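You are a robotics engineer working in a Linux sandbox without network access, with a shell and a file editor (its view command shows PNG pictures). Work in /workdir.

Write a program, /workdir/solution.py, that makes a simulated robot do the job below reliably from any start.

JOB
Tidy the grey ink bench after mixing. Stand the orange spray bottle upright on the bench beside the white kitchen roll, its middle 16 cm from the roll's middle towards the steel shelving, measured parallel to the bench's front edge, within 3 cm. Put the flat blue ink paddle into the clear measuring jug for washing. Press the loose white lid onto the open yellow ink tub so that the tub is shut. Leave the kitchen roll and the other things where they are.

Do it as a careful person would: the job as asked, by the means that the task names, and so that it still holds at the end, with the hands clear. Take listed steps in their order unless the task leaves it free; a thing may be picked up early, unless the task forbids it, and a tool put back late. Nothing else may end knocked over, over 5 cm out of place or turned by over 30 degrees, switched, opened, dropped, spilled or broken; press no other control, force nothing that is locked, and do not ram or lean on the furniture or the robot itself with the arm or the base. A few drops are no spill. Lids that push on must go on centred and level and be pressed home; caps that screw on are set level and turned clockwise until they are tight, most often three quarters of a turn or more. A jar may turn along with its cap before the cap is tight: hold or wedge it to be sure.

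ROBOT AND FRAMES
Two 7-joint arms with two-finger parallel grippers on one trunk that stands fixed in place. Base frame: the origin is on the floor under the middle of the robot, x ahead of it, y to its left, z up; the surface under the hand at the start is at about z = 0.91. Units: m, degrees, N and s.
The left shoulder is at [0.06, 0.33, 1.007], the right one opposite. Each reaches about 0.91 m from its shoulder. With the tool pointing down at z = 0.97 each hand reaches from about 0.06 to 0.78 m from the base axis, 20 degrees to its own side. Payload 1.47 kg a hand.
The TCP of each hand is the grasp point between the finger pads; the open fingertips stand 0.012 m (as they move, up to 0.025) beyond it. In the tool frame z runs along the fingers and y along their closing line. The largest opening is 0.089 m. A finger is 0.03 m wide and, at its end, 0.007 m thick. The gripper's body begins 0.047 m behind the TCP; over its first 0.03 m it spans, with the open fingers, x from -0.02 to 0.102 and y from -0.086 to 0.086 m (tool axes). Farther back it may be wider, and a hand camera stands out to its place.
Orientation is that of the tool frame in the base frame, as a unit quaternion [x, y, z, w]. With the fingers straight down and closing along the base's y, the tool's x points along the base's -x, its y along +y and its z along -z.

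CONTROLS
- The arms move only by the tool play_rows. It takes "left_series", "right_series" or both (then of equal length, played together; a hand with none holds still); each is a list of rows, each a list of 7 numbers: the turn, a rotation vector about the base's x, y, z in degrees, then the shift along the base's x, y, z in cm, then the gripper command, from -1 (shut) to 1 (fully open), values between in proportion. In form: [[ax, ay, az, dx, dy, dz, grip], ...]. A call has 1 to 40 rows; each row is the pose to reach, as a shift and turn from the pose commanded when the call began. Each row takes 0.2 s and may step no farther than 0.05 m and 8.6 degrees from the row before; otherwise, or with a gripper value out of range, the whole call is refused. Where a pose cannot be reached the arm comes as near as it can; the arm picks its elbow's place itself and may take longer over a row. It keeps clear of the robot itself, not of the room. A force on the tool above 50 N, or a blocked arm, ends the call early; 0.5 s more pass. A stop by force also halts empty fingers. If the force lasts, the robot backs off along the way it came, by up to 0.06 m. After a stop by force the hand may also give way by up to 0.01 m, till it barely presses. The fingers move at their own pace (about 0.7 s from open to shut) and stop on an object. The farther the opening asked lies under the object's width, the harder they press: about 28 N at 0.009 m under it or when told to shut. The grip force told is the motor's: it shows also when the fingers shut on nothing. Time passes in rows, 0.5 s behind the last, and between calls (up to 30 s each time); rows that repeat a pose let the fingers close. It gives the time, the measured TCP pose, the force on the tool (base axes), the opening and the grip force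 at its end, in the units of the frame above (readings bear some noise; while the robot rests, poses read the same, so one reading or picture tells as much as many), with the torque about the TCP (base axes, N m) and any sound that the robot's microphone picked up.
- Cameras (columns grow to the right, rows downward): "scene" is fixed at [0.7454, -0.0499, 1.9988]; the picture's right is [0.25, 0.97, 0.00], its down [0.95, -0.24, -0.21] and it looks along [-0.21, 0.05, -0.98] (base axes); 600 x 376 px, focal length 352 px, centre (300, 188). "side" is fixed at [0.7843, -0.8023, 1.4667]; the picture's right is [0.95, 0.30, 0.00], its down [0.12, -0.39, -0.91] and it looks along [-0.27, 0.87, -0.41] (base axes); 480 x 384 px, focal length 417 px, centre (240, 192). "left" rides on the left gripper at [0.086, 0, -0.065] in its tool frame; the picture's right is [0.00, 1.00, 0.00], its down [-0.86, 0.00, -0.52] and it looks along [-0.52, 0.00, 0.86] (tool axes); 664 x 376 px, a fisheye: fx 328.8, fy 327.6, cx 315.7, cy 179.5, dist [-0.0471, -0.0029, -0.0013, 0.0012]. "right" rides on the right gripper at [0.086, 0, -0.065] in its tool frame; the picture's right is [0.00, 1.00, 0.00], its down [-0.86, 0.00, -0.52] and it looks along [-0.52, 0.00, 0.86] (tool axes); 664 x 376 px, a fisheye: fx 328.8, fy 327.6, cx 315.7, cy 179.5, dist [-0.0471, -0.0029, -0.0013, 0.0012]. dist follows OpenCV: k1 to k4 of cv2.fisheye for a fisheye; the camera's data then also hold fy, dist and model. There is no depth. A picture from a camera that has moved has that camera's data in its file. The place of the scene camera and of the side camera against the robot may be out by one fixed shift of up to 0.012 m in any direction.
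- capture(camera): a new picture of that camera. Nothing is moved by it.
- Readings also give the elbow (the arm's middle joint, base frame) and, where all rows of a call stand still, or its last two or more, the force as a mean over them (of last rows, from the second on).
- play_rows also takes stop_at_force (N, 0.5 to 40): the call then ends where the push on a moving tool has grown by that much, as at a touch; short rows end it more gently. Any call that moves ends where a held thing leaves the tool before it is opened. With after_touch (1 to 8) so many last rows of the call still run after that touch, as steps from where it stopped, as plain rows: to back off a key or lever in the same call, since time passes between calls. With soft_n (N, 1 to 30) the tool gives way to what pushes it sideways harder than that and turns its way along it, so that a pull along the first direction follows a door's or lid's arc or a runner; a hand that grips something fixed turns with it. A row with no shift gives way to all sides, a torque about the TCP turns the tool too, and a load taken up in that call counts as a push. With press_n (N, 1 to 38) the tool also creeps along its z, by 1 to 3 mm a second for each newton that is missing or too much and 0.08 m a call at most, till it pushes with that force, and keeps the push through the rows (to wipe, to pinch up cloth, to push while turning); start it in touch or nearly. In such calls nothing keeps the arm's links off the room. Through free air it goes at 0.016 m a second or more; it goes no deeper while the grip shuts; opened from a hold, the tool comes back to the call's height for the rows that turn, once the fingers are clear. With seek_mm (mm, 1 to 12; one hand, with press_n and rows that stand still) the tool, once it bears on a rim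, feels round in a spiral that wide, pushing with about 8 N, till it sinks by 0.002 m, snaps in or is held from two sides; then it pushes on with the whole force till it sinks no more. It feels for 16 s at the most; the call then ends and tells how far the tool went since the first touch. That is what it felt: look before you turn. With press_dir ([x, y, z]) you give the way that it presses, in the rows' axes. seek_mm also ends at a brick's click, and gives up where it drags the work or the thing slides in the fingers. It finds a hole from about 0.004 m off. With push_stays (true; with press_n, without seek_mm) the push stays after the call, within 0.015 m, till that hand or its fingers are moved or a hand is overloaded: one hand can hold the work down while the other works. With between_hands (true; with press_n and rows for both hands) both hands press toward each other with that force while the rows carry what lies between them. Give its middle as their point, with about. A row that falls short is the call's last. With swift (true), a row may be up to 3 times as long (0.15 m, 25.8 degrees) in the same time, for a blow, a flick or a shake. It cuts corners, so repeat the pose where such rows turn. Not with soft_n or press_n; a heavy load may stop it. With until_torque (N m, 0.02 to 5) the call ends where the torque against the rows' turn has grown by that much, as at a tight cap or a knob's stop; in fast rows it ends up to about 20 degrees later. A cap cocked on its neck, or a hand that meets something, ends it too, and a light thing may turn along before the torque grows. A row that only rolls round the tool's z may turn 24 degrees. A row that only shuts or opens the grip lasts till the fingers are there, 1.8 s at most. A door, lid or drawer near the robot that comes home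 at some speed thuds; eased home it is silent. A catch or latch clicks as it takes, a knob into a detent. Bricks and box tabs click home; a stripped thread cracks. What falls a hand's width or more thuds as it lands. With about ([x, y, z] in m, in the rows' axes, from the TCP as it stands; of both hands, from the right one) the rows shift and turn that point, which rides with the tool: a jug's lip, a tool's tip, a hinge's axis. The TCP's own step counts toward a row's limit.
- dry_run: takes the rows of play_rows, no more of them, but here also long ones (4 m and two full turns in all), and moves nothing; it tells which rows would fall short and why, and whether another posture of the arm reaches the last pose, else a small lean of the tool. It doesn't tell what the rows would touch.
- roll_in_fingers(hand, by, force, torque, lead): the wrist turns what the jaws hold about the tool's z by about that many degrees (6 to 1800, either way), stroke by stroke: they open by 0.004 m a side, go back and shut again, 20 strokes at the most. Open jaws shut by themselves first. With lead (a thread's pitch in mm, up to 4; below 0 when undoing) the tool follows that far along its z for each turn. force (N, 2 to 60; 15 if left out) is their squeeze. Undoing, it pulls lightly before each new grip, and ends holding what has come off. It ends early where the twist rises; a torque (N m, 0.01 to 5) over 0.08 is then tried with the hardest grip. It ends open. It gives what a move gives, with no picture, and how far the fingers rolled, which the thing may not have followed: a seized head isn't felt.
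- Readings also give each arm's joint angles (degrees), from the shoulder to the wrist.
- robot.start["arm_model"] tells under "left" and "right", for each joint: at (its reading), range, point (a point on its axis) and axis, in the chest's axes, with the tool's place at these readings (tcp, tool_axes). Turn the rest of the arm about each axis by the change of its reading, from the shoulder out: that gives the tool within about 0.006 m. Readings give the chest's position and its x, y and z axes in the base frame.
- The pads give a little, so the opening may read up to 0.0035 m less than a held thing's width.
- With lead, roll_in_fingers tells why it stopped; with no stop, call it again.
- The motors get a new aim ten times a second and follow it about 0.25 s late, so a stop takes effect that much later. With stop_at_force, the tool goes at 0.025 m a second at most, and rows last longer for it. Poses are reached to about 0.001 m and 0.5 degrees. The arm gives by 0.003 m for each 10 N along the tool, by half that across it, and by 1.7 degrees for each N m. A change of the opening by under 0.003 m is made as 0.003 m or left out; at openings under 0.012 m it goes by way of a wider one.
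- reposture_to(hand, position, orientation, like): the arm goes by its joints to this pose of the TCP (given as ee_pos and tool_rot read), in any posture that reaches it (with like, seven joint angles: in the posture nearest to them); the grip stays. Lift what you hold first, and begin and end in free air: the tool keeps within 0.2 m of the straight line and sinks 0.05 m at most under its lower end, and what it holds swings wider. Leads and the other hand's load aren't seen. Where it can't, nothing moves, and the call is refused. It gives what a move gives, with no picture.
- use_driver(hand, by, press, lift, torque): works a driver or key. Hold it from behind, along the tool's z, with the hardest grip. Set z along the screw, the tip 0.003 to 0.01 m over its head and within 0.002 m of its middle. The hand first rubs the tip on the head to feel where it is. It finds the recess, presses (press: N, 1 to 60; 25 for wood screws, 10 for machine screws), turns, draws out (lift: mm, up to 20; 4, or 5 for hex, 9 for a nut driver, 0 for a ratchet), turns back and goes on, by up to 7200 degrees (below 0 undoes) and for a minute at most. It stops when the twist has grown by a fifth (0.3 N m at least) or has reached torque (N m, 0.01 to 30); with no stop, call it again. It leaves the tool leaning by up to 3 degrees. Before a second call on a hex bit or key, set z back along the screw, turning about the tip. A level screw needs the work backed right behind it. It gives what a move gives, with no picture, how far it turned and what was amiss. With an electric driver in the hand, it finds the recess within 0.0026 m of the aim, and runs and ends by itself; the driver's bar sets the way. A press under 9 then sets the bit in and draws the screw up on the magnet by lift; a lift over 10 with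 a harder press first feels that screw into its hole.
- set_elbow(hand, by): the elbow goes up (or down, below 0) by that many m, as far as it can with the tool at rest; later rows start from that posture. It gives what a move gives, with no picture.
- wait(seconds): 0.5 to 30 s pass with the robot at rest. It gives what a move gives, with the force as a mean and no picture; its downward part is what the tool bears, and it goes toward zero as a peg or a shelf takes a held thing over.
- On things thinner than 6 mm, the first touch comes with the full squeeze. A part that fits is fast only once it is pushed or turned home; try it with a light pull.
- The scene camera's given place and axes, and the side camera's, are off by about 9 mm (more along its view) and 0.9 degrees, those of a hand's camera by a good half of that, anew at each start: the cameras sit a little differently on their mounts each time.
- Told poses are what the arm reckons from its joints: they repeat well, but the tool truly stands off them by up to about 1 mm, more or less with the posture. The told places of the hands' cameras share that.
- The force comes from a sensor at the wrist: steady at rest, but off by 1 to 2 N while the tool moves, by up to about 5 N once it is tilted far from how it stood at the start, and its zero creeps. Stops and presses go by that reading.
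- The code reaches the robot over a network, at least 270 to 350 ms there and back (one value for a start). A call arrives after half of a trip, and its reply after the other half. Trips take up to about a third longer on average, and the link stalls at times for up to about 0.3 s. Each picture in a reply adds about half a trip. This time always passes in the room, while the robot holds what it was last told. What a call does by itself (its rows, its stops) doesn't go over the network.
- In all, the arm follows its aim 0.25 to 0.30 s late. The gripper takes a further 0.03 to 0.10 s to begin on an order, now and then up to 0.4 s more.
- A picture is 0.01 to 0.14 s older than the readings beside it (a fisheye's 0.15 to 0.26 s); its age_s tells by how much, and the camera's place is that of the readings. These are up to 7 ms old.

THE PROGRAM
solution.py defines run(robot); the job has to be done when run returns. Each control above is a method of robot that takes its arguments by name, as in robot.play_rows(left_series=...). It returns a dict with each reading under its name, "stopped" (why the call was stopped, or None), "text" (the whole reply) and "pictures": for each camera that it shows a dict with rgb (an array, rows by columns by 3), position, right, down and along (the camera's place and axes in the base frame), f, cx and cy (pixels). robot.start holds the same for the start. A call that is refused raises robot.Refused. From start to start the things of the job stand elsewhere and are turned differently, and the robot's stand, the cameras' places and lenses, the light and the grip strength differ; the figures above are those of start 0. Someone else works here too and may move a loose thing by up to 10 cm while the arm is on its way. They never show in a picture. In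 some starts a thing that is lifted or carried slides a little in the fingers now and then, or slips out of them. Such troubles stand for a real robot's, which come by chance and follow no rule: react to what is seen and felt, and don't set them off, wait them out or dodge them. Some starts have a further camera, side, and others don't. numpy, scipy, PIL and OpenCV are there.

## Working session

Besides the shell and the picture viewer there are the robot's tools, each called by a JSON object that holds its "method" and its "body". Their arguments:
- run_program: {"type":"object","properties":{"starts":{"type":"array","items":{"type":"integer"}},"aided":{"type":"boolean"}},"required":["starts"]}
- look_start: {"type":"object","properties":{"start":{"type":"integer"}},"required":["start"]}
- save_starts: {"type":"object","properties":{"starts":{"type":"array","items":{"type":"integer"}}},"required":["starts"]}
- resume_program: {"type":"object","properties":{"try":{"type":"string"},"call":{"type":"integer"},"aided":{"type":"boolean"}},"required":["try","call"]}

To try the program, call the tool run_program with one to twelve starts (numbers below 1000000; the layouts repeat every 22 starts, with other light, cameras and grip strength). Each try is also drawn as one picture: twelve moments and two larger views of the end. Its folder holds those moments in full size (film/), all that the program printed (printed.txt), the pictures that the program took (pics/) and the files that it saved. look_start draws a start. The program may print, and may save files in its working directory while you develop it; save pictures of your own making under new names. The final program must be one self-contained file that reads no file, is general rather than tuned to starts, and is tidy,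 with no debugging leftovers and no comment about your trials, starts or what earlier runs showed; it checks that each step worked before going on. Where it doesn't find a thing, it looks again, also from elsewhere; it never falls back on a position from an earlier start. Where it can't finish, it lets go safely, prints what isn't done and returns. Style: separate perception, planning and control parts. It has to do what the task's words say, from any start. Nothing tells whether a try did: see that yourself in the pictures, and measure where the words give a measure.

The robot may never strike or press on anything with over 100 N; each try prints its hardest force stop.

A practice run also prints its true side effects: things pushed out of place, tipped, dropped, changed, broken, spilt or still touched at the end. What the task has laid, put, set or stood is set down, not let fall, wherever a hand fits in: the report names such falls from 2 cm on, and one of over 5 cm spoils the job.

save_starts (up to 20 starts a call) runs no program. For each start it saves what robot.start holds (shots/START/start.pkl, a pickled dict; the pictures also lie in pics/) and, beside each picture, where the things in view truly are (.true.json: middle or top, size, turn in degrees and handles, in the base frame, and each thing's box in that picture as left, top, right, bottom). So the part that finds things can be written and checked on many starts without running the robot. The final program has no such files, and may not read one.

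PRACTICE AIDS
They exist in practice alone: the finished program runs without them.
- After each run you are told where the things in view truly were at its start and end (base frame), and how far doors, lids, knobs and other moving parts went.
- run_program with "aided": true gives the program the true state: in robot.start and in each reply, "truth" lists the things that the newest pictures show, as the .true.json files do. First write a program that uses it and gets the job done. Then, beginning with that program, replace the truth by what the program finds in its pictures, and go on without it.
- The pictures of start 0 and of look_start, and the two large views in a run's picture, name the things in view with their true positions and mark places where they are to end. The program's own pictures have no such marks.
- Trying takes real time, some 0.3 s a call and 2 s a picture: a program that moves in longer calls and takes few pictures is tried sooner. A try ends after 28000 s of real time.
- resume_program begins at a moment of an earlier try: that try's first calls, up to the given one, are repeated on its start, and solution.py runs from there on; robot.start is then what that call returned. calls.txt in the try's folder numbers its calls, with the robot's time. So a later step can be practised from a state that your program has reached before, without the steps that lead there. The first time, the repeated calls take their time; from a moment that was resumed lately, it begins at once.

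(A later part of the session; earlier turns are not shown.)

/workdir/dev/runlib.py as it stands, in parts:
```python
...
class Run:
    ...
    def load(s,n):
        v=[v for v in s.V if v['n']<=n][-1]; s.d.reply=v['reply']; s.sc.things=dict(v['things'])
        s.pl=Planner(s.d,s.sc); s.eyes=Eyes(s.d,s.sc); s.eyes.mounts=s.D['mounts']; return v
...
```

View /workdir/runs/036_start91/film.png

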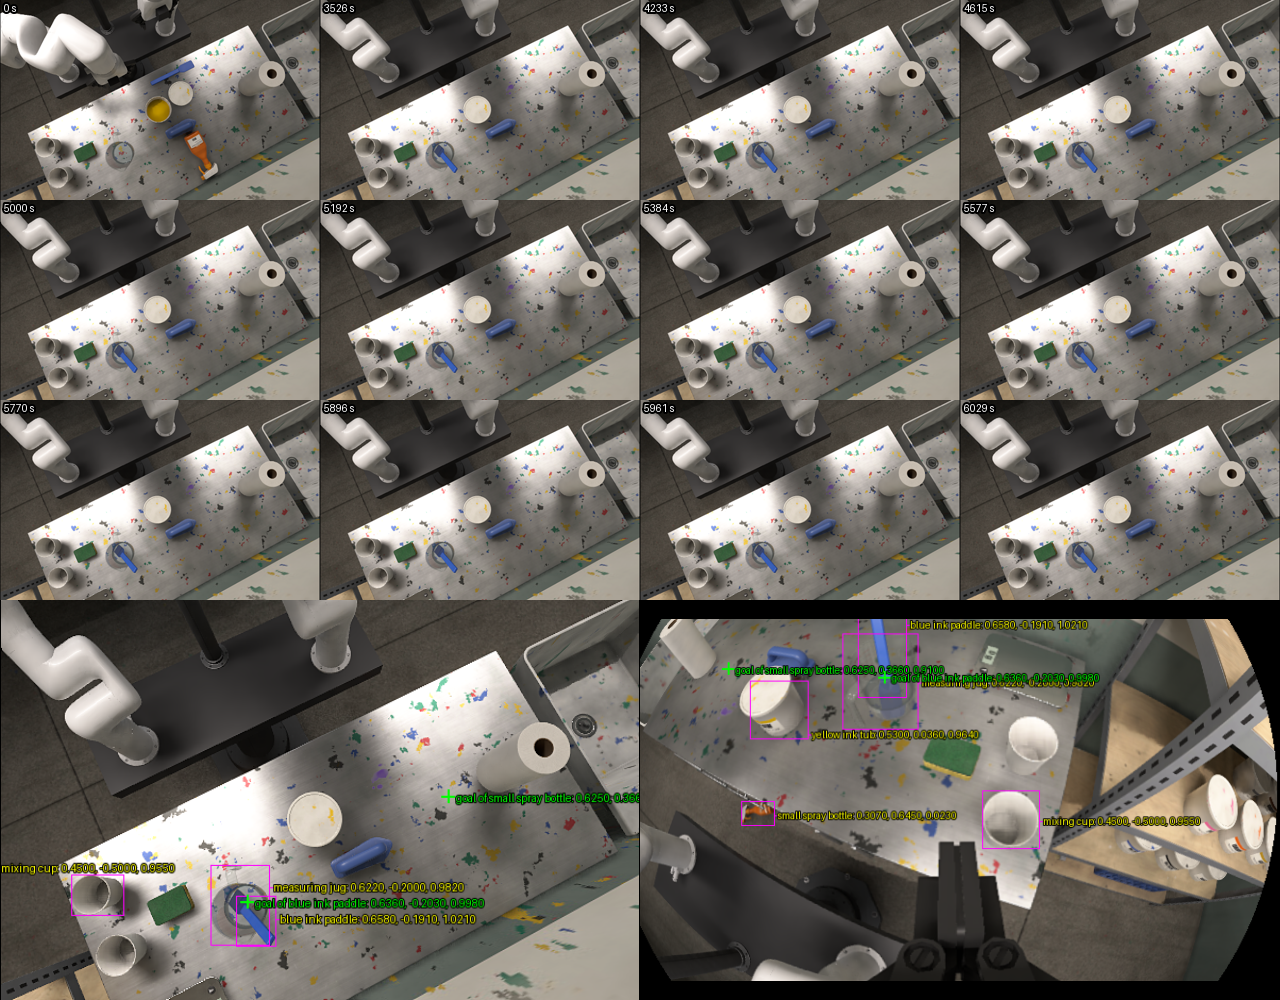

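```bash
cd /workdir; cat src/p4_job.py
```

```text
# =============================================================================
# The job: its steps, each checked and if need be tried again
# =============================================================================

THINGS = ("bottle", "paddle", "brush", "tub", "roll", "lid", "jug")
STATIONS = (
    (("left", ready_pose("left")), ("right", ready_pose("right"))),
    (("left", reaching((0.58, 0.36, 1.31), 35 * DEG, 15 * DEG)),
     ("right", reaching((0.58, -0.10, 1.31), 48 * DEG, 20 * DEG))),
    (("right", reaching((0.58, -0.32, 1.31), 35 * DEG, -10 * DEG)),
     ("left", reaching((0.58, 0.10, 1.31), 48 * DEG, -20 * DEG))),
    (("left", reaching((0.36, 0.40, 1.31), 30 * DEG, -10 * DEG)),
     ("right", reaching((0.36, 0.0, 1.26), 25 * DEG, 45 * DEG))))
NEEDED_FOR = {"bottle": ["roll"], "brush": [], "paddle": ["jug"], "lid": ["tub"]}
GUARD = 8.0              # a push of so many newtons ends a move close to things
SLIDE_ALLOWED = {"bottle": 0.011, "paddle": 0.02, "brush": 0.02}
REGRIPS = 7              # how often things that have slid farther are set down and taken anew
HOOKINGS = ((1, 0.0), (-1, 0.0), (1, 0.003), (-1, -0.003), (1, 0.0))    # way, offset sideways


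class Worker:
    """Moves the arms about and keeps the scene true; the steps build on this."""

    def __init__(self, robot):
        self.driver, self.scene = Driver(robot), Scene()
        self.eyes, self.planner = Eyes(self.driver, self.scene), Planner(self.driver, self.scene)
        self.things = self.scene.things
        self.busy = ()    # the hands that must stay where they are

    def go(self, hand, tool, **options):
        self.driver.move({hand: self.planner.route(hand, tool, **options).path})

    def free_hands(self):
        return [hand for hand in HANDS if hand not in self.busy]

    def release(self):
        self.busy, self.scene.carried = (), None

    def stand_aside(self):
        """Take the free hands out of the way, the higher one first."""
        for hand in sorted(self.free_hands(), key=lambda hand: -self.driver.pose(hand)[2, 3]):
            if norm(place_of(self.driver.pose(hand) - aside_pose(hand))) > 0.01:
                self.go(hand, aside_pose(hand), homing=1.0)

    def tour(self):
        """Views of the whole bench from many sides."""
        views = []
        for station in STATIONS:
            for hand, tool in station:
                if hand not in self.busy:
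                    with suppress(Setback):
                        self.go(hand, tool)
            views += self.eyes.look(*self.free_hands())
        with suppress(Setback):
            self.stand_aside()
        return views + self.eyes.look(*self.eyes.fixed)

    def survey(self):
        first = [self.eyes.view(*item) for item in self.driver.robot.start["pictures"].items()]
        views = self.tour()
        self.eyes.learn_room(first + views)
        self.eyes.find(views, THINGS)

    def require(self, *names):
        """Make sure that these things are in the scene, looking for them if they are not."""
        for name in names:
            if name not in self.things:
                self.stand_aside()
                self.eyes.find(self.eyes.look(), [name])
                if name in self.things:
                    self.relocate(name)
        if not all(name in self.things for name in names):
            views = self.tour()
            missing = self.eyes.review(views, self.scene.resting()).missing
            self.eyes.find(views, [name for name in THINGS
                                   if name in missing or name not in self.things])
        for name in names:
            if name not in self.things:
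                raise Setback(f"the {name} is nowhere to be seen")

    def close_views(self, target, distance=0.3, slants=(0.3, 0.6)):
        """Views of a place from nearby, taken with whichever free hand gets there best."""
        views = []
        for slant in slants:
            routes = {}
            for hand in self.free_hands():
                with suppress(Setback):
                    routes[hand] = self.planner.viewpoint(hand, target, distance, slant)
            if routes:
                hand = min(routes, key=lambda hand: routes[hand].cost)
                self.driver.move({hand: routes[hand].path})
                views += self.eyes.look(hand)
        return views

    def relocate(self, name):
        """Look closely at a thing that is in doubt; it is struck out if it isn't there."""
        self.stand_aside()
        views = self.eyes.look(*self.eyes.fixed)
        self.eyes.review(views, [name])
        close = self.close_views(SHAPES[name].middle_at(self.things[name]))
        if not self.eyes.review(views + close, [name]).missing:
            self.eyes.measure(views + close, name)
        elif close or not self.busy:
            self.eyes.find(views + close, [name])
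        self.stand_aside()

    def confirm(self, *needed):
        """Check with all cameras that things are where they were thought to be, and look
        closer if needed ones don't show. Gives the views, unless something has been moved."""
        views, before = self.eyes.look(), dict(self.things)
        moved, missing, unseen = self.eyes.review(views, self.scene.resting())
        for name in moved + [name for name in missing + unseen if name in needed]:
            self.relocate(name)
        for name, was in before.items():
            if name not in self.things or has_moved(name, was, self.things[name]):
                raise Setback(f"the {name} is not where it was")
        return views


class Hold(NamedTuple):
    """What a hand holds, and the tool's pose in the frame of that thing."""
    name: str
    hand: str
    grasp: np.ndarray


class Carrier:
    """Takes a thing with one hand, and one stage nearer to where it belongs."""

    def __init__(self, worker):
        self.worker, self.driver, self.eyes = worker, worker.driver, worker.eyes
        self.things, self.transfers = worker.things, Transfers(worker.planner)
        self.hold, self.opening = None, OPEN    # how far the fingers open to come and go
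        self.origin = self.first_grasp = None   # how the thing lay and was held when taken
        self.regrips = 0

    def advance(self, name):
        try:
            self.worker.require(name, *NEEDED_FOR[name])
        except Setback:
            self.let_go()    # with both hands free the search goes better
            raise
        try:
            destinations = None if self.hold else self.pick(name)
            if part_at(name, self.first_grasp) == "neck":
                self.drag(destinations)
                return
            self.regard()
            if self.is_loose():
                self.regrips += 1
                self.place(self.transfers.refuges(name, self.origin))
            else:
                self.place(destinations or self.transfers.destinations(name), *NEEDED_FOR[name])
        finally:
            self.follow_load()

    def pick(self, name):
        """Take hold of a thing; gives the destinations with which that was planned."""
        self.worker.stand_aside()
        _, hand, grasp, lift, path, destinations = self.transfers.plan(name)
        self.opening = APPROACH_OPENING[part_at(name, grasp)]
        self.driver.grip(hand, self.opening)
        self.driver.move({hand: path})
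        self.worker.busy = (hand,)
        try:
            self.reach(hand, name, grasp)
        except Setback:
            self.transfers.failures.append((name, hand, grasp))
            self.withdraw(hand)
            raise
        tool, self.origin = self.driver.pose(hand), self.things[name]
        self.first_grasp = inverse(self.origin) @ tool
        self.hold, self.worker.scene.carried = Hold(name, hand, self.first_grasp), name
        self.driver.play({hand: shifted(tool, lift)}, 0.2)
        return destinations

    def drag(self, end):
        _, hand, grasp = self.hold
        with suppress(Setback):
            self.driver.move({hand: shifted(end @ grasp, 0.002 * Z)}, 0.12,
                             stop_at_force=1.5 * GUARD)
        self.follow_load()
        self.withdraw(hand)

    def reach(self, hand, name, grasp):
        """Close in on a thing, correcting by what the hand's camera shows, and grip it."""
        self.eyes.measure(self.worker.confirm(name), name)
        for distance in (BACK_OFF / 2, 0.0):
            self.driver.move({hand: backed(self.things[name] @ grasp, distance)}, 0.15,
                             stop_at_force=GUARD)
            if self.eyes.measure(self.eyes.look(hand), name) is False:
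                raise Setback(f"the {name} is no longer before the fingers")
        self.driver.grip(hand, 0.0)
        if abs(self.driver.opening(hand) - held_width(name, grasp)) > 0.008:
            raise Setback(f"the fingers did not close on the {name} as they should")

    def withdraw(self, hand):
        self.driver.grip(hand, self.opening)
        self.hold = None
        self.worker.release()
        clear = backed(self.driver.pose(hand), BACK_OFF)
        self.driver.play({hand: clear}, 0.15, stop_at_force=GUARD)

    def follow_load(self):
        """Move what is held along in the scene, or strike it out if it has slipped away."""
        if self.hold:
            name, hand, grasp = self.hold
            tool = self.driver.pose(hand)
            self.things[name] = tool @ inverse(grasp)
            if self.driver.is_empty(hand):
                self.worker.scene.note_drop()
                self.hold = None
                self.worker.release()
                inward = unit(self.driver.arms[hand].shoulder - place_of(tool))
                self.driver.play({hand: shifted(tool, 0.07 * Z + 0.02 * inward)}, 0.25,
                                 stop_at_force=GUARD)
                raise Setback(f"the {name} has slipped out of the fingers")

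    def regard(self, views=None):
        """Update how the thing sits in the fingers; gives the thing's pose."""
        self.follow_load()
        name, hand, grasp = self.hold
        views = views or self.eyes.look(hand, *self.eyes.fixed)
        self.hold = self.hold._replace(grasp=self.eyes.grasp_seen(views, hand, name, grasp))
        self.follow_load()
        return self.things[name]

    def is_loose(self):
        """Whether the thing has slid so far that it had better be taken anew."""
        slide = norm(place_of(self.hold.grasp - self.first_grasp))
        return slide > SLIDE_ALLOWED[self.hold.name] and self.regrips < REGRIPS

    def check_grasp(self, planned):
        name, _, grasp = self.hold
        if displacement(name, inverse(planned), inverse(grasp)) > 0.02:
            raise Setback(f"the {name} has shifted in the fingers")

    def place(self, destinations, *needed):
        """Carry the thing to a destination, watching it on the way, and set it down."""
        name, hand, planned = self.hold
        urgent = self.is_loose()
        way, goal = self.transfers.way_to_place(hand, name, planned, destinations, direct=urgent)
        *stages, last = np.array_split(way.path, 1 if urgent else 3)
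        for stage in stages:
            self.driver.move({hand: stage}, 0.6)
            self.regard()
            self.check_grasp(planned)
            if self.is_loose():
                raise Setback(f"the {name} has slid in the fingers")
        self.driver.move({hand: last}, 0.6)
        self.follow_load()
        self.regard(self.worker.confirm(*needed))
        self.check_grasp(planned)
        self.lower(goal)
        self.withdraw(hand)

    def lower(self, goal):
        """Set the thing down from above, and take it up again unless it rests as planned."""
        name, hand, grasp = self.hold
        tool = goal @ grasp
        above = shifted(tool, (self.driver.pose(hand) - tool)[2, 3] * Z)
        self.driver.move({hand: above}, 0.3)
        if name == "bottle":
            touched = self.driver.touch(hand, tool)
            rests = touched and displacement(name, goal, self.regard()) < 0.014
        else:
            self.driver.touch(hand, tool, beyond=0.004)
            self.follow_load()
            rests = displacement(name, goal, self.things[name]) < 0.015
        if not rests:
            self.driver.move({hand: above}, 0.25)
            raise Setback(f"the {name} did not come to rest as planned")

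    def let_go(self):
        """Put what is still held back where it came from, or else down where it is."""
        if self.hold:
            with suppress(Setback):
                self.regard()
                self.place([options(self.origin)])
        if self.hold:
            hand = self.hold.hand
            self.driver.touch(hand, at_height(self.driver.pose(hand), 0.02))
            self.follow_load()
            self.withdraw(hand)


class Closer:
    """Brings the lid onto the tub and presses it home."""

    def __init__(self, worker):
        self.worker, self.driver, self.eyes = worker, worker.driver, worker.eyes
        self.things, self.lidding = worker.things, Lidding(worker.planner)
        self.pressed = self.home = False
        self.hanging = 0.0    # what the hands read as borne while the lid hangs free

    def advance(self, _):
        self.worker.require("lid", "tub")
        self.worker.stand_aside()
        if self.worker.scene.covered() and not self.pressed:
            self.press()
            return
        clamp = self.lidding.clamp()
        slide = place_of(clamp.lid - self.things["lid"])
        if norm(slide) > 0.001:
            self.slide(slide)
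        else:
            self.bring(clamp)

    def push_down(self, forces, slide=0 * Z):
        """Push on the lid's middle with shut fingers, with one force after the other
        until it snaps; gives the height down to which the fingertips came."""
        top = place_of(self.things["lid"]) + LID_HEIGHT * Z
        hand, tools = self.lidding.best_finger(top, top + slide)
        self.driver.grip(hand, 0.0)
        self.driver.move({hand: self.lidding.way_to_finger(hand, tools, slide)})
        self.worker.busy, snaps = (hand,), self.driver.snaps
        try:
            self.worker.confirm("lid")
            if not self.driver.touch(hand, shifted(self.driver.pose(hand), -0.05 * Z)):
                raise Setback("the fingers did not meet the lid")
            for force in forces:
                if self.driver.snaps == snaps:
                    self.driver.press(hand, force, slide)
            return self.driver.pose(hand)[2, 3] - fingertip_reach(0) - BENCH
        finally:
            self.worker.busy = ()
            self.driver.move({hand: shifted(self.driver.pose(hand), 0.06 * Z)}, 0.4)

    def slide(self, slide):
        self.push_down([6.0], slide)
        self.things["lid"] = shifted(self.things["lid"], slide)

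    def press(self):
        snaps = self.driver.snaps
        height = self.push_down([24.0, 34.0])
        self.pressed = True
        self.home = self.driver.snaps > snaps or height < LID_SEAT + LID_HEIGHT - 0.0005
        if not self.home:
            raise Setback("the lid did not snap home")
        self.things["lid"] = at_height(self.things["lid"], LID_SEAT)

    def spread(self, lid, rise=0.0, pace=0.15, **options):
        """Bring both hands to just outside the edge of a lid."""
        self.driver.span = WIDE
        self.driver.move({hand: clamp_pose(hand, shifted(lid, rise * Z), WIDE) for hand in HANDS},
                         pace, **options)

    def bring(self, clamp):
        for hand in HANDS:
            self.driver.grip(hand, CLAMP_OPENING)
            self.driver.move({hand: self.lidding.way_to_clamp(hand, clamp)})
        self.worker.busy, self.driver.span = HANDS, WIDE
        self.pressed = self.home = False
        try:
            self.take(clamp)
            self.deliver(clamp)
        finally:
            self.let_go()

    def take(self, clamp):
        self.eyes.measure(self.worker.confirm("lid"), "lid")
        lid = pose(place_of(self.things["lid"]), axes_of(clamp.lid))
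        self.spread(lid, 0.09)
        self.spread(lid, stop_at_force=GUARD)
        if self.eyes.measure(self.eyes.look(*HANDS), "lid") is False:
            raise Setback("the lid is no longer between the hands")
        self.driver.tare()
        self.driver.carry(lid, 0.06, CLAMP_RADIUS)
        self.worker.scene.carried = "lid"
        self.tighten(lid)

    def tighten(self, lid):
        """Close in on the lid until the hands squeeze it firmly."""
        for _ in range(7):
            self.things["lid"] = self.driver.clamped()[0]
            if self.driver.squeeze() > 0.75 * SQUEEZE:
                return
            self.driver.carry(lid)
        del self.things["lid"]
        raise Setback("the hands do not hold the lid")

    def carry(self, goal, pace):
        for _ in range(3):
            arrived = self.driver.carry(goal, pace)
            self.tighten(goal if arrived else self.driver.clamped()[0])
            if arrived:
                return
        raise Setback("the lid cannot be carried on")

    def carry_to(self, place, height):
        """Take the lid across at carrying height, and then to that height over a place."""
        if norm(place_of(place - self.things["lid"])[:2]) > 0.012:
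            self.carry(at_height(self.things["lid"], CARRY_HEIGHT), 0.3)
            self.carry(at_height(place, CARRY_HEIGHT), 0.4)
        self.carry(at_height(place, height), 0.3)

    def deliver(self, clamp):
        """Lay the lid on the tub; if that fails, take it back to where it lay."""
        origin = self.things["lid"]
        try:
            for way, offset in HOOKINGS:
                clamp = self.sight_tub(clamp)
                if self.hook(clamp.tub @ pose(offset * Y), way):
                    break
            self.set_down()
        except Setback:
            if "lid" in self.things:
                self.carry_to(origin, origin[2, 3] - BENCH)
            raise

    def sight_tub(self, clamp):
        """Hold the lid high over the tub, following that if it has been moved; gives the
        clamp with the tub where the cameras then show it."""
        for _ in range(3):
            self.carry_to(pose(place_of(self.things["tub"]), axes_of(clamp.tub)), LOOK_HEIGHT)
            views = self.eyes.look()
            if self.eyes.measure(views, "tub"):
                return clamp._replace(tub=pose(place_of(self.things["tub"]), axes_of(clamp.tub)))
            if self.eyes.review(views, ["tub"]).missing:
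                break
            clamp = self.lidding.onward()
        del self.things["tub"]
        raise Setback("the tub is not where it was")

    def hook(self, tub, way):
        """Dip the lid's edge outside the rim, draw it against the rim, which centres it,
        and level it; tells whether it has then sunk over the rim all round."""
        self.carry(hooked(tub, way, 0.004, -0.004, HOOK_TILT), 0.3)
        self.hanging = self.driver.borne()
        for depth in (0.002, 0.0035):
            self.carry(hooked(tub, way, 0.004, depth, HOOK_TILT), 0.05)
            if self.bears():
                break
        self.carry(hooked(tub, way, -0.004, depth, HOOK_TILT), 0.03)
        self.carry(hooked(tub, way, -0.005, 0.0035, HOOK_TILT / 3), 0.05)
        self.carry(hooked(tub, way, -0.006, 0.0035, 0.0), 0.05)
        return not self.bears()

    def bears(self):
        """Whether something pushes against the lid from below."""
        return self.driver.borne() - self.hanging > 2.0

    def set_down(self):
        """Let the lid down step by step below the rim's level, until the tub bears it."""
        for depth in np.arange(0.005, 0.013, 0.0015):
            if self.bears():
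                return
            self.carry(at_height(self.things["lid"], TUB_HEIGHT - depth), 0.05)
        raise Setback("the lid does not come to rest on the tub")

    def let_go(self):
        """Open the clamp and draw the hands up out of it."""
        if self.worker.busy:
            self.worker.release()
            self.worker.scene.infer_tub()
            lid = self.driver.clamped()[0]
            self.driver.carry(lid, 0.1, WIDE)
            self.spread(lid, 0.08, 0.4)


class Step(NamedTuple):
    words: str
    doer: object
    is_done: Callable


class Job:
    """Goes through the steps in their order and tells what is left undone."""

    ROUNDS, PASSES = 15, 3

    def __init__(self, robot):
        self.worker = Worker(robot)
        self.things = self.worker.things
        self.carrier, self.closer = Carrier(self.worker), Closer(self.worker)
        self.steps = {
            "bottle": Step("stand the bottle beside the roll", self.carrier, self.bottle_stands),
            "brush": Step("put the brush back", self.carrier, self.brush_is_back),
            "paddle": Step("put the paddle into the jug", self.carrier, self.paddle_is_in),
            "lid": Step("press the lid onto the tub", self.closer, self.tub_is_shut)}

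    def bottle_stands(self):
        bottle = self.things["bottle"]
        return (bottle[2, 0] > np.cos(10 * DEG)
                and norm(place_of(bottle) - bottle_goal(self.worker.scene)) < 0.022)

    def brush_is_back(self):
        offset = inverse(self.worker.scene.brush_home) @ self.things["brush"]
        return norm(place_of(offset)) < 0.035 and offset[0, 0] > np.cos(20 * DEG)

    def paddle_is_in(self):
        ends = transform(self.things["paddle"], PADDLE_HALF * np.array([X, -X]))
        ends = seen_from(self.things["jug"], ends)
        low, high = ends[np.argsort(ends[:, 2])]
        return norm(low[:2]) < JUG_RADIUS and low[2] < 0.04 and high[2] > JUG_HEIGHT

    def tub_is_shut(self):
        return self.closer.home and self.worker.scene.covered()

    def is_done(self, name):
        if name == "brush" and self.worker.scene.brush_home is None:
            return True
        known = {name, *NEEDED_FOR[name]} <= set(self.worker.scene.resting())
        return known and self.steps[name].is_done()

    @staticmethod
    def attempt(action, *arguments):
        """No failure ends the job: the robot has to get to letting go and telling."""
        try:
            action(*arguments)
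        except Exception as error:
            print(f"{type(error).__name__}: {error}.")

    def look_over(self, name):
        if name in self.things:
            self.worker.relocate(name)
        self.worker.require(name, *NEEDED_FOR[name])
        self.worker.confirm(*NEEDED_FOR[name])

    def work_on(self, name):
        doer = self.steps[name].doer
        for _ in range(self.ROUNDS):
            if self.is_done(name):
                return
            self.attempt(doer.advance, name)
            if not self.worker.busy:
                self.attempt(self.look_over, name)
        self.attempt(doer.let_go)

    def run(self):
        self.attempt(self.worker.survey)
        for _ in range(self.PASSES):
            for name in self.steps:
                self.work_on(name)
            self.attempt(self.worker.stand_aside)
            self.attempt(self.worker.confirm, *THINGS)
            undone = [step.words for name, step in self.steps.items() if not self.is_done(name)]
            if not undone:
                break
        print("Not done: " + "; ".join(undone) if undone else "The bench is tidy.")


def run(robot):
    Job(robot).run()
```

```bash
cd /workdir; ls runs/036_start91/pics | sed -n 1,400p | awk -F_ '$1>=116 && $1<=146' | tr '\n' ' '; cat dev/runlib.py | head -80; cat src/p3a_state.py
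```

```text
116_left.json 116_left.png 118_left.json 118_left.png 121_scene.json 121_scene.png 122_right.json 122_right.png from data import *
class Run:
    def __init__(s,name):
        s.f='/workdir/runs/'+name; s.D=pickle.load(open(s.f+'/dev.pkl','rb')); s.V=s.D['views']
        files=[p for p in sorted(glob.glob(s.f+'/pics/*.png'),key=lambda p:int(os.path.basename(p).split('_')[0])) if not os.path.basename(p).startswith('000')]
        k=0
        for v in s.V:
            if v['n']==0: v['file']=s.f+'/pics/000_%s.png'%v['camera']
            else: v['file']=files[k]; k+=1; assert v['camera'] in v['file']
        r=R(); r.start=dict(s.D['start'],pictures={v['camera']:None for v in s.V}); s.d=Driver(r); s.sc=Scene(); s.sc.front,s.sc.wall,s.sc.end=s.D['room']
    def at(s,*ns): return [v for v in s.V if v['n'] in ns]
    def view(s,v):
        s.d.reply=v['reply']; p=dict(v['picture'],rgb=cv2.imread(v['file'])[...,::-1])
        w=View(v['camera'],p,allballs(s.d),s.D['mounts'].get(v['camera'],np.eye(4)),v['things'].get('jug')); w.rec=v; w.n=v['n']; return w
    def views(s,*ns): return [s.view(v) for v in s.at(*ns)]
    def load(s,n):
        v=[v for v in s.V if v['n']<=n][-1]; s.d.reply=v['reply']; s.sc.things=dict(v['things'])
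        s.pl=Planner(s.d,s.sc); s.eyes=Eyes(s.d,s.sc); s.eyes.mounts=s.D['mounts']; return v
def draw(v,name,W,col=(0,255,0),im=None):
    im=v.rgb.copy() if im is None else im
    if name in RINGS: pts=np.vstack([circle(60)*r+h*Z for r,h in RINGS[name]])
    else: pts=rim_points(v,SHAPES[name],W)
    if len(pts):
        for p in v.project(transform(W,pts)): cv2.circle(im,(int(round(p[0])),int(round(p[1]))),1,col,-1)
    return im
if __name__=='__main__':
    ims=[]
    for a in sys.argv[2:]:
        r,ns=a.split(':'); r=Run(r)
        for v in r.at(*map(int,ns.split(','))):
            im=cv2.imread(v['file'])[...,::-1].copy(); cv2.putText(im,'%d %s'%(v['n'],v['camera']),(5,15),0,0.5,(255,255,0),1); ims.append(im)
    sheet(ims,int(sys.argv[1]))


# =============================================================================
# Control: the robot's readings and its motions
# =============================================================================

GIVE = 0.0004        # how far the hands close in on the lid for each newton that is missing
YIELD = 0.0003       # how far an arm gives way along the tool for each newton
SQUEEZE = 17.0       # the force with which both hands clamp the lid


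class Driver:
    """Plays tool paths on the robot and keeps its latest readings."""

    def __init__(self, robot):
        self.robot, self.reply = robot, robot.start
        self.arms = {hand: Arm(hand, robot.start) for hand in HANDS}
        self.asked = {hand: OPEN for hand in HANDS}
        self.zeros = {hand: np.zeros(3) for hand in HANDS}
        self.span = WIDE    # how far from the middle of a clamped lid the hands are told to be
        self.snaps = 0      # how often a snap has been heard

    def pose(self, hand):
        axes = Rotation.from_quat(self.reply[f"{hand}_tool_rot"]).as_matrix()
        return pose(self.reply[f"{hand}_ee_pos"], axes)

    def joints(self, hand):
        return np.array(self.reply[f"{hand}_joint angles"]) * DEG

    def opening(self, hand):
        return self.reply[f"{hand}_gripper_width"]

    def is_empty(self, hand):
        """Whether a hand that was told to hold something has lost it."""
        return self.opening(hand) < 0.006 or "left the tool" in (self.reply["stopped"] or "")

    def force(self, hand):
        """The force on a tool, beyond what it read when last tared."""
        return self.reply.get(f"{hand}_mean force", self.reply[f"{hand}_force"]) - self.zeros[hand]

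    def balls(self, hand):
        centres, radii = self.arms[hand].balls(self.joints(hand)[None], self.opening(hand))
        return centres[0], radii

    def picture(self, camera):
        return self.robot.capture(camera=camera)["pictures"][camera]

    def tare(self):
        self.reply = self.robot.wait(seconds=0.5)
        self.zeros = {hand: self.zeros[hand] + self.force(hand) for hand in HANDS}

    def rows(self, hand, start, path):
        turns = rotation_vector(axes_of(path) @ axes_of(start).T) / DEG
        shifts = (place_of(path) - place_of(start)) * 100
        grips = np.full(len(path), 2 * self.asked[hand] / OPEN - 1)
        return np.c_[turns, shifts, grips].tolist()

    @staticmethod
    def subdivided(paths, pace):
        """The hands' paths with poses put in between, so that no row is too long."""
        counts = 1
        for path in paths.values():
            moves = inverse(path[:-1]) @ path[1:]
            size = np.maximum(norm(place_of(moves)) / 0.04,
                              norm(rotation_vector(axes_of(moves))) / (7.5 * DEG))
            counts = np.maximum(counts, np.ceil(size / pace).astype(int))
        return {hand: np.concatenate([path[:1], *map(line, path[:-1], path[1:], counts)])
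                for hand, path in paths.items()}

    def play(self, paths, pace=1.0, starts=None, **options):
        """Move the hands along their paths; tells whether they got to the end. The
        starts are the poses last commanded, where a load keeps the tools from them."""
        starts = starts or {hand: self.pose(hand) for hand in paths}
        paths = self.subdivided({hand: np.concatenate([starts[hand][None], path.reshape(-1, 4, 4)])
                                 for hand, path in paths.items()}, pace)
        steps = np.arange(1, len(next(iter(paths.values()))))
        for part in np.array_split(steps, -(-len(steps) // 40)):
            series = {f"{hand}_series": self.rows(hand, path[part[0] - 1], path[part])
                      for hand, path in paths.items()}
            try:
                self.reply = self.robot.play_rows(**series, **options)
            except self.robot.Refused as refusal:
                raise Setback(f"a move was refused: {refusal}") from refusal
            self.snaps += "snap" in str(self.reply.get("heard"))
            if self.reply["stopped"] or any("out of reach" in key for key in self.reply):
                return False
        return True

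    def move(self, paths, pace=1.0, **options):
        if not self.play(paths, pace, **options):
            raise Setback(f"a move was cut short: {self.reply['stopped'] or 'out of reach'}")

    def grip(self, hand, opening):
        if opening != self.asked[hand]:
            self.asked[hand] = opening
            self.play({hand: self.pose(hand)})

    def touch(self, hand, expected, force=3.0, beyond=0.015):
        """Lower the tool until it meets something at about the expected pose; tells
        whether it did."""
        start = self.pose(hand)
        near = shifted(expected, min(0.006, start[2, 3] - expected[2, 3]) * Z)
        if self.play({hand: near}, 0.12, stop_at_force=2 * force):
            self.play({hand: shifted(expected, -beyond * Z)}, 0.03, stop_at_force=force)
        return "force" in (self.reply["stopped"] or "")

    def press(self, hand, force, slide=0 * Z):
        """Push along the fingers, moving on sideways if asked."""
        steps = 6 + int(norm(slide) / 0.004)
        start = self.pose(hand)
        self.play({hand: line(start, shifted(start, slide), steps)}, press_n=force)

    def squeeze(self):
        """The force with which the hands press on what is between them."""
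        outward = unit(place_of(self.pose("left") - self.pose("right")))
        return outward @ (self.force("left") - self.force("right")) / 2

    def borne(self):
        """The force with which both tools together are pushed upwards."""
        return sum(self.force(hand)[2] for hand in HANDS)

    def clamped(self):
        """The pose of a lid between the hands, and how far the hands are from its middle."""
        left, right = (place_of(self.pose(hand)) for hand in HANDS)
        return (pose((left + right) / 2 - CLAMP_HEIGHT * Z, axes_from(Z, left - right)),
                norm(left - right) / 2)

    def carry(self, goal, pace=0.5, span=None):
        """Move both hands as if they took a lid straight to a goal; tells whether they got
        there. They end at that span, or else at the one that should give the right squeeze."""
        lid, radius = self.clamped()
        yielded = (radius - self.span) * lid[:3, 0]
        starts = {hand: shifted(self.pose(hand), -SIDE[hand] * yielded
                                - YIELD * self.force(hand)[2] * Z) for hand in HANDS}
        self.span = span or self.span - np.clip(GIVE * (SQUEEZE - self.squeeze()), -0.0025, 0.0025)
        lids = line(lid, goal, 1 + int(norm(goal[:2, 0] - lid[:2, 0]) / 0.1))
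        paths = {hand: clamp_pose(hand, lids, self.span) for hand in HANDS}
        arrived = self.play(paths, pace, starts)
        if self.reply["stopped"]:
            self.span = self.clamped()[1]
        return arrived
```

```bash
cd /workdir/dev; python - <<'E'
from runlib import *
r=Run('036_start91')
for v in r.V:
    if 115<=v['n']<=146:
        rp=v['reply']
        print(v['n'],v['camera'],np.round(rp['left_ee_pos'],3),np.round(rp['left_tool_rot'],2),rp['left_gripper_width'],rp['left_finger_force'],np.round(rp['left_force'],1),rp.get('stopped'))
E
python runlib.py 3 036_start91:124,125,126,130,131,132,133,134,135,137,139
```

```text
116 left [0.715 0.311 0.971] [ 0.93 -0.15  0.34  0.06] 0.0792 27.6 [ 1.8  2.  -4. ] None
117 scene [0.715 0.311 0.971] [ 0.93 -0.15  0.34  0.06] 0.0792 27.6 [ 1.8  2.  -4. ] None
118 side [0.715 0.311 0.971] [ 0.93 -0.15  0.34  0.06] 0.0792 27.6 [ 1.8  2.  -4. ] None
120 left [0.695 0.298 0.989] [ 0.88 -0.4   0.25 -0.1 ] 0.0792 27.2 [ 1.4  1.6 -4.6] None
121 scene [0.695 0.298 0.989] [ 0.88 -0.4   0.25 -0.1 ] 0.0792 27.2 [ 1.4  1.6 -4.6] None
122 side [0.695 0.298 0.989] [ 0.88 -0.4   0.25 -0.1 ] 0.0792 27.2 [ 1.4  1.6 -4.6] None
124 left [0.659 0.322 1.027] [ 0.67 -0.66 -0.04 -0.33] 0.0792 28.0 [ 0.3 -0.2 -4.9] None
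125 scene [0.659 0.322 1.027] [ 0.67 -0.66 -0.04 -0.33] 0.0792 28.0 [ 0.3 -0.2 -4.9] None
126 side [0.659 0.322 1.027] [ 0.67 -0.66 -0.04 -0.33] 0.0792 28.0 [ 0.3 -0.2 -4.9] None
130 scene [0.3  0.45 1.36] [ 0.89 -0.16  0.41  0.08] 0.0276 28.1 [ 2.3  2.9 -3.4] None
131 right [0.3  0.45 1.36] [ 0.89 -0.16  0.41  0.08] 0.0276 28.1 [ 2.3  2.9 -3.4] None
132 left [0.3  0.45 1.36] [ 0.89 -0.16  0.41  0.08] 0.0276 28.1 [ 2.3  2.9 -3.4] None
133 side [0.3  0.45 1.36] [ 0.89 -0.16  0.41  0.08] 0.0276 28.1 [ 2.3  2.9 -3.4] None
134 scene [0.3  0.45 1.36] [ 0.89 -0.16  0.41  0.08] 0.0276 28.1 [ 2.3  2.9 -3.4] None
135 side [0.3  0.45 1.36] [ 0.89 -0.16  0.41  0.08] 0.0276 28.1 [ 2.3  2.9 -3.4] None
137 left [0.32  0.522 1.282] [ 0.65  0.73  0.15 -0.18] 0.0276 27.6 [-0.9 -1.2 -5.6] None
139 left [0.318 0.598 1.289] [ 0.53  0.85 -0.   -0.06] 0.0265 28.1 [ 0.1 -0.8 -5.6] None
142 scene [0.3  0.45 1.36] [ 0.89 -0.16  0.42  0.07] 0.0 22.5 [1.9 2.2 2.2] None
143 right [0.3  0.45 1.36] [ 0.89 -0.16  0.42  0.07] 0.0 22.5 [1.9 2.2 2.2] None
144 left [0.3  0.45 1.36] [ 0.89 -0.16  0.42  0.07] 0.0 22.5 [1.9 2.2 2.2] None
145 side [0.3  0.45 1.36] [ 0.89 -0.16  0.42  0.07] 0.0 22.5 [1.9 2.2 2.2] None
```

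View /workdir/dev/a.png

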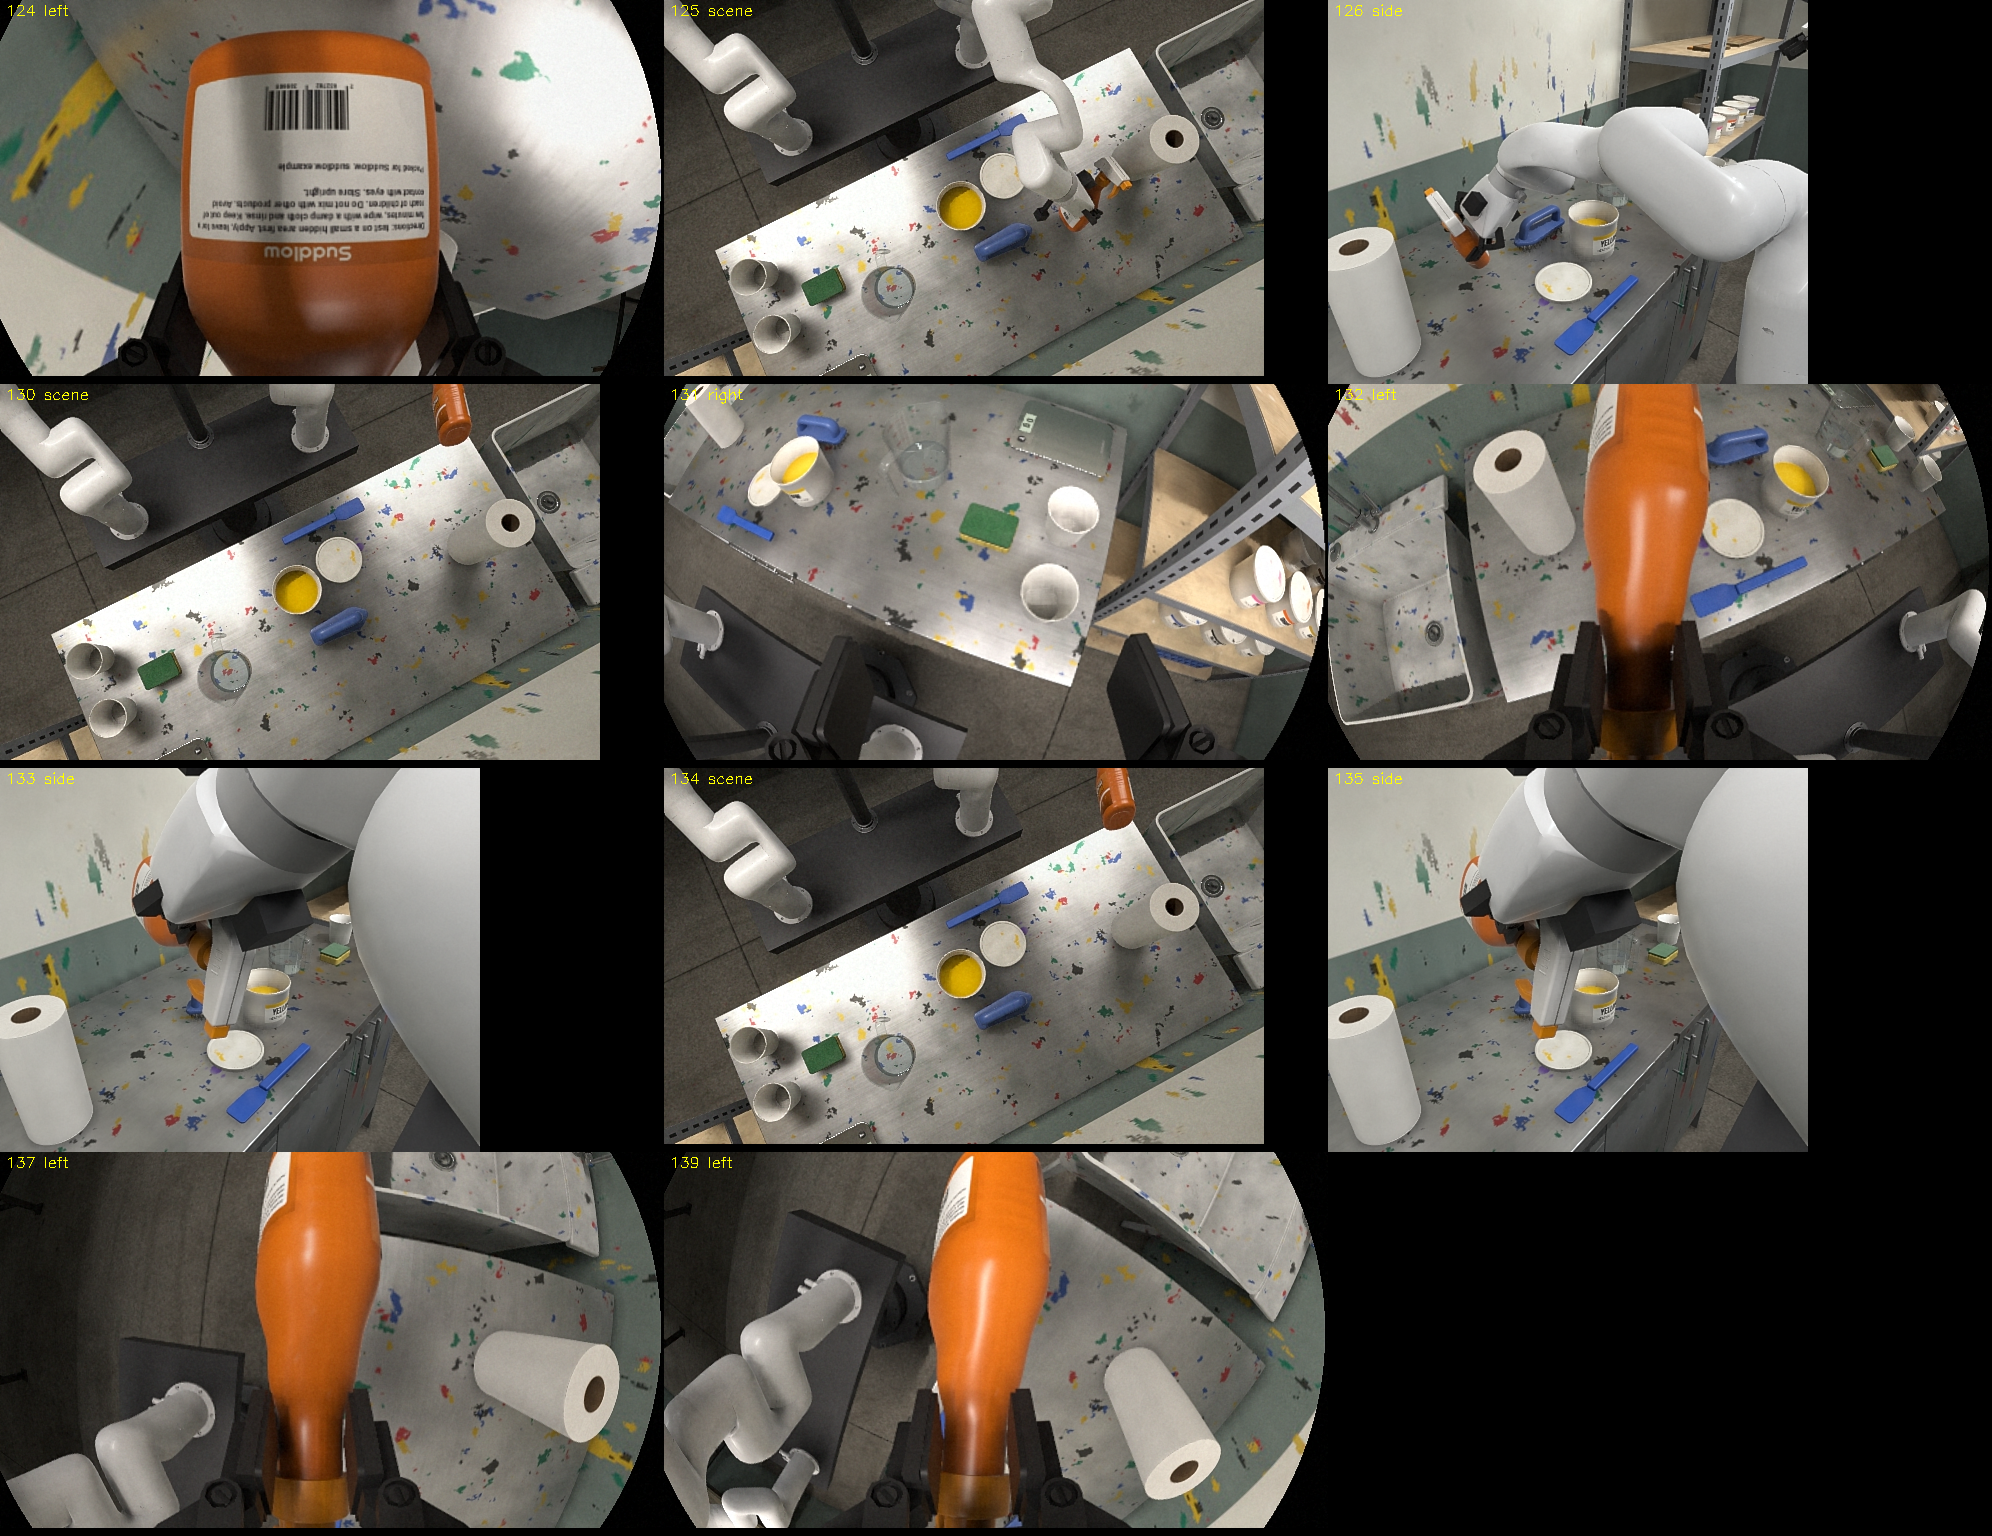

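```bash
cd /workdir/dev; cat tail.py; python - <<'E'
import pickle
D=pickle.load(open('/workdir/runs/036_start91/dev.pkl','rb'))
print(D.keys())
E
```

```text
# ---- dev only ----
import time, pickle, traceback
np.set_printoptions(precision=4, suppress=True, linewidth=200)
_N={'small spray bottle':'bottle','blue ink paddle':'paddle','measuring jug':'jug','yellow ink tub':'tub','yellow ink tub lid':'lid','kitchen roll':'roll','scrubbing brush':'brush'}
_T={}; _L=open('log.txt','w'); _V=[]; _S={'n':0,'d':None,'depth':0}
def _log(*a):
    print('%3d %6.1f'%(_S['n'],_S['d'].reply['time_s'] if _S['d'] else 0),' '*_S['depth'],*a,file=_L,flush=True)
class _Spy:
    def __init__(s,r): s._r=r; s.start=r.start; s.Refused=r.Refused; s._note(r.start)
    def _note(s,rep):
        for t in rep.get('truth',[]) or []:
            if t['name'] in _N:
                n=_N[t['name']]; c=np.array(t['centre'])
                if n=='jug': a=t['yaw']*DEG; c=c-0.015*np.array([np.cos(a),np.sin(a),0])
                _T[n]=(c,t['yaw'],t['tilt'],_S['n'])
    def __getattr__(s,k):
        f=getattr(s._r,k)
        def g(**kw):
            rep=f(**kw); _S['n']+=1; s._note(rep)
            ex={q:str(v)[:150] for q,v in rep.items() if q=='heard' or 'reach' in q or (q=='stopped' and v)}
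            if ex: _log('   !',k,ex)
            return rep
        return g
def _err(n,W):
    if n not in _T: return ''
    c=transform(W,SHAPES[n].middle[None])[0]
    if n=='jug': c=place_of(W)+0.072*Z
    return 'err%s(age%d)'%(np.round((c-_T[n][0])*1e3,1).tolist(),_S['n']-_T[n][3])
def _pd(p): return '(%.3f %.3f %.3f) yaw%.0f el%.0f'%(*place_of(p),np.arctan2(p[1,0],p[0,0])/DEG,np.arcsin(np.clip(p[2,0],-1,1))/DEG)
def _gd(g): return '(%.3f %.3f %.3f) tilt%.1f cam%+d'%(*place_of(g),np.arcsin(g[0,2])/DEG,np.sign(g[0,0]))
def _wrap(cls,name,after=None,before=None):
    f=getattr(cls,name)
    def g(self,*a,**k):
        if before: _log(name,before(self,*a)); _S['depth']+=1
        t=time.process_time()
        try: r=f(self,*a,**k)
        except Setback as e:
            if before or after: _log(name,'SETBACK',e)
            raise
        finally:
            if before: _S['depth']-=1
        if after:
            o=after(self,r,*a)
            if o: _log(name,'->',o,'[%.1fs]'%(time.process_time()-t))
        return r
    setattr(cls,name,g)
_view=Eyes.view
def _v(self,camera,picture):
    v=_view(self,camera,picture); v.n=_S['n']
    _V.append(dict(n=_S['n'],camera=camera,picture={k:x for k,x in picture.items() if k!='rgb'},reply={k:x for k,x in self.driver.reply.items() if k not in('pictures','truth','arm_model','text')},truth=dict(_T),things=dict(self.scene.things)))
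    return v
Eyes.view=_v
_q=lambda d,h:np.round(d.joints(h)/DEG).astype(int).tolist()
_cert=[]
for _f in('fit_rings','fit_outline'):
    def _mk(f):
        def g(*a,**k):
            r=f(*a,**k); _cert.append(None if r[1] is None else round(float(r[1]),2)); return r
        return g
    globals()[_f]=_mk(globals()[_f])
_chk=Eyes.check; _C={}
def _c(self,views,name,known):
    r=_chk(self,views,name,known); _C[name[:3]]=None if r[1] is None else round(float(r[1]),2); return r
Eyes.check=_c
def _rev(s,r,v,n):
    o='%s %s'%(r,dict(_C)); _C.clear(); return o.replace("'",'')
_wrap(Eyes,'find',lambda s,r,v,names:' '.join('%s %s'%(n,_err(n,s.scene.things[n]) if n in s.scene.things else 'MISSING') for n in names))
_wrap(Eyes,'review',_rev)
_wrap(Eyes,'measure',lambda s,r,v,n:'%s %s %s %s %s'%(n,r,_cert[-1],_pd(s.scene.things[n]),_err(n,s.scene.things[n])))
_wrap(Eyes,'grasp_seen',lambda s,r,v,h,n,g:'%s %s was %s cert %s %s w%.4f'%(n,_gd(r),_gd(g),_cert[-1],_err(n,s.driver.pose(h)@inverse(r)),s.driver.opening(h))+' true tilt %s'%(_T.get(n,[0]*3)[2],))
_wrap(Transfers,'plan',lambda s,r,n:'%s c%.1f %s'%(r.hand,r.cost,_gd(r.grasp)))
_wrap(Lidding,'clamp',lambda s,r:_pd(r.lid)+' '+_pd(r.tub))
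_wrap(Driver,'grip',lambda s,r,h,o:'%s %.4f'%(h,s.opening(h)) if o==0 else None)
_wrap(Driver,'touch',lambda s,r,h,e,*a:'%s dz %.1f F%s %s'%(r,(s.pose(h)-e)[2,3]*1e3,s.force(h),_q(s,h)))
_wrap(Driver,'press',lambda s,r,h,*a:'%s %s F%s'%(r,place_of(s.pose(h)),s.force(h)))
_wrap(Driver,'carry',lambda s,r,*a:None if _S.get('seat') else '%s r%.4f sq%.1f dz%.1f Fz %.1f %.1f'%(_pd(s.clamped()[0]),s.clamped()[1],s.squeeze(),(s.pose('left')-s.pose('right'))[2,3]*1e3,s.force('left')[2],s.force('right')[2]))
_wrap(Worker,'relocate',before=lambda s,n:n)
_wrap(Worker,'tour',before=lambda s:'')
_wrap(Carrier,'pick',before=lambda s,n:n)
_wrap(Carrier,'place',before=lambda s,*a:'LOOSE' if s.is_loose() else '')
_wrap(Carrier,'lower',before=lambda s,g:_pd(g))
for _m in('slide','press','bring','deliver'): _wrap(Closer,_m,before=lambda s,*a:'')
_seat=Closer.hook
def _s2(self,tub,way):
    _S['seat']=1; n=_S['n']
    try: r=_seat(self,tub,way)
    finally: _S['seat']=0
    _log('hook',r,way,'calls',_S['n']-n,'borne %.1f'%(self.driver.borne()-self.hanging),_pd(self.things['lid'])); return r
Closer.hook=_s2
_mv=Driver.move
def _m2(self,paths,*a,**k):
    pred={h:self.arms[h].follow(self.joints(h),p.reshape(1,-1,4,4))[0][0,-1] for h,p in paths.items() if p.ndim==3 and len(p)>10}
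    try: _mv(self,paths,*a,**k)
    finally:
        for h,q in pred.items():
            dq=np.abs(q-self.joints(h)).max()/DEG
            if dq>8: _log('   joints off by %.0f'%dq,h,_q(self,h),np.round(q/DEG).astype(int).tolist())
Driver.move=_m2
def _att(action,*a):
    try: action(*a)
    except Setback as e: print('Setback: %s.'%e)
    except Exception: print('BUG',traceback.format_exc()); _log('BUG',traceback.format_exc())
Job.attempt=staticmethod(_att)
def run(robot):
    job=Job(_Spy(robot)); _S['d']=job.worker.driver
    try: job.run()
    except Exception: traceback.print_exc(); _log(traceback.format_exc())
    finally:
        sc=job.worker.scene
        pickle.dump(dict(views=_V,mounts=job.worker.eyes.mounts,room=(sc.front,sc.wall,sc.end),start={k:v for k,v in robot.start.items() if k!='pictures'}),open('dev.pkl','wb'))
        _log('END',{n:_pd(p) for n,p in sc.things.items() if n in('bottle','paddle','lid','roll')},'cpu %.0f'%time.process_time())
dict_keys(['views', 'mounts', 'room', 'start'])
```

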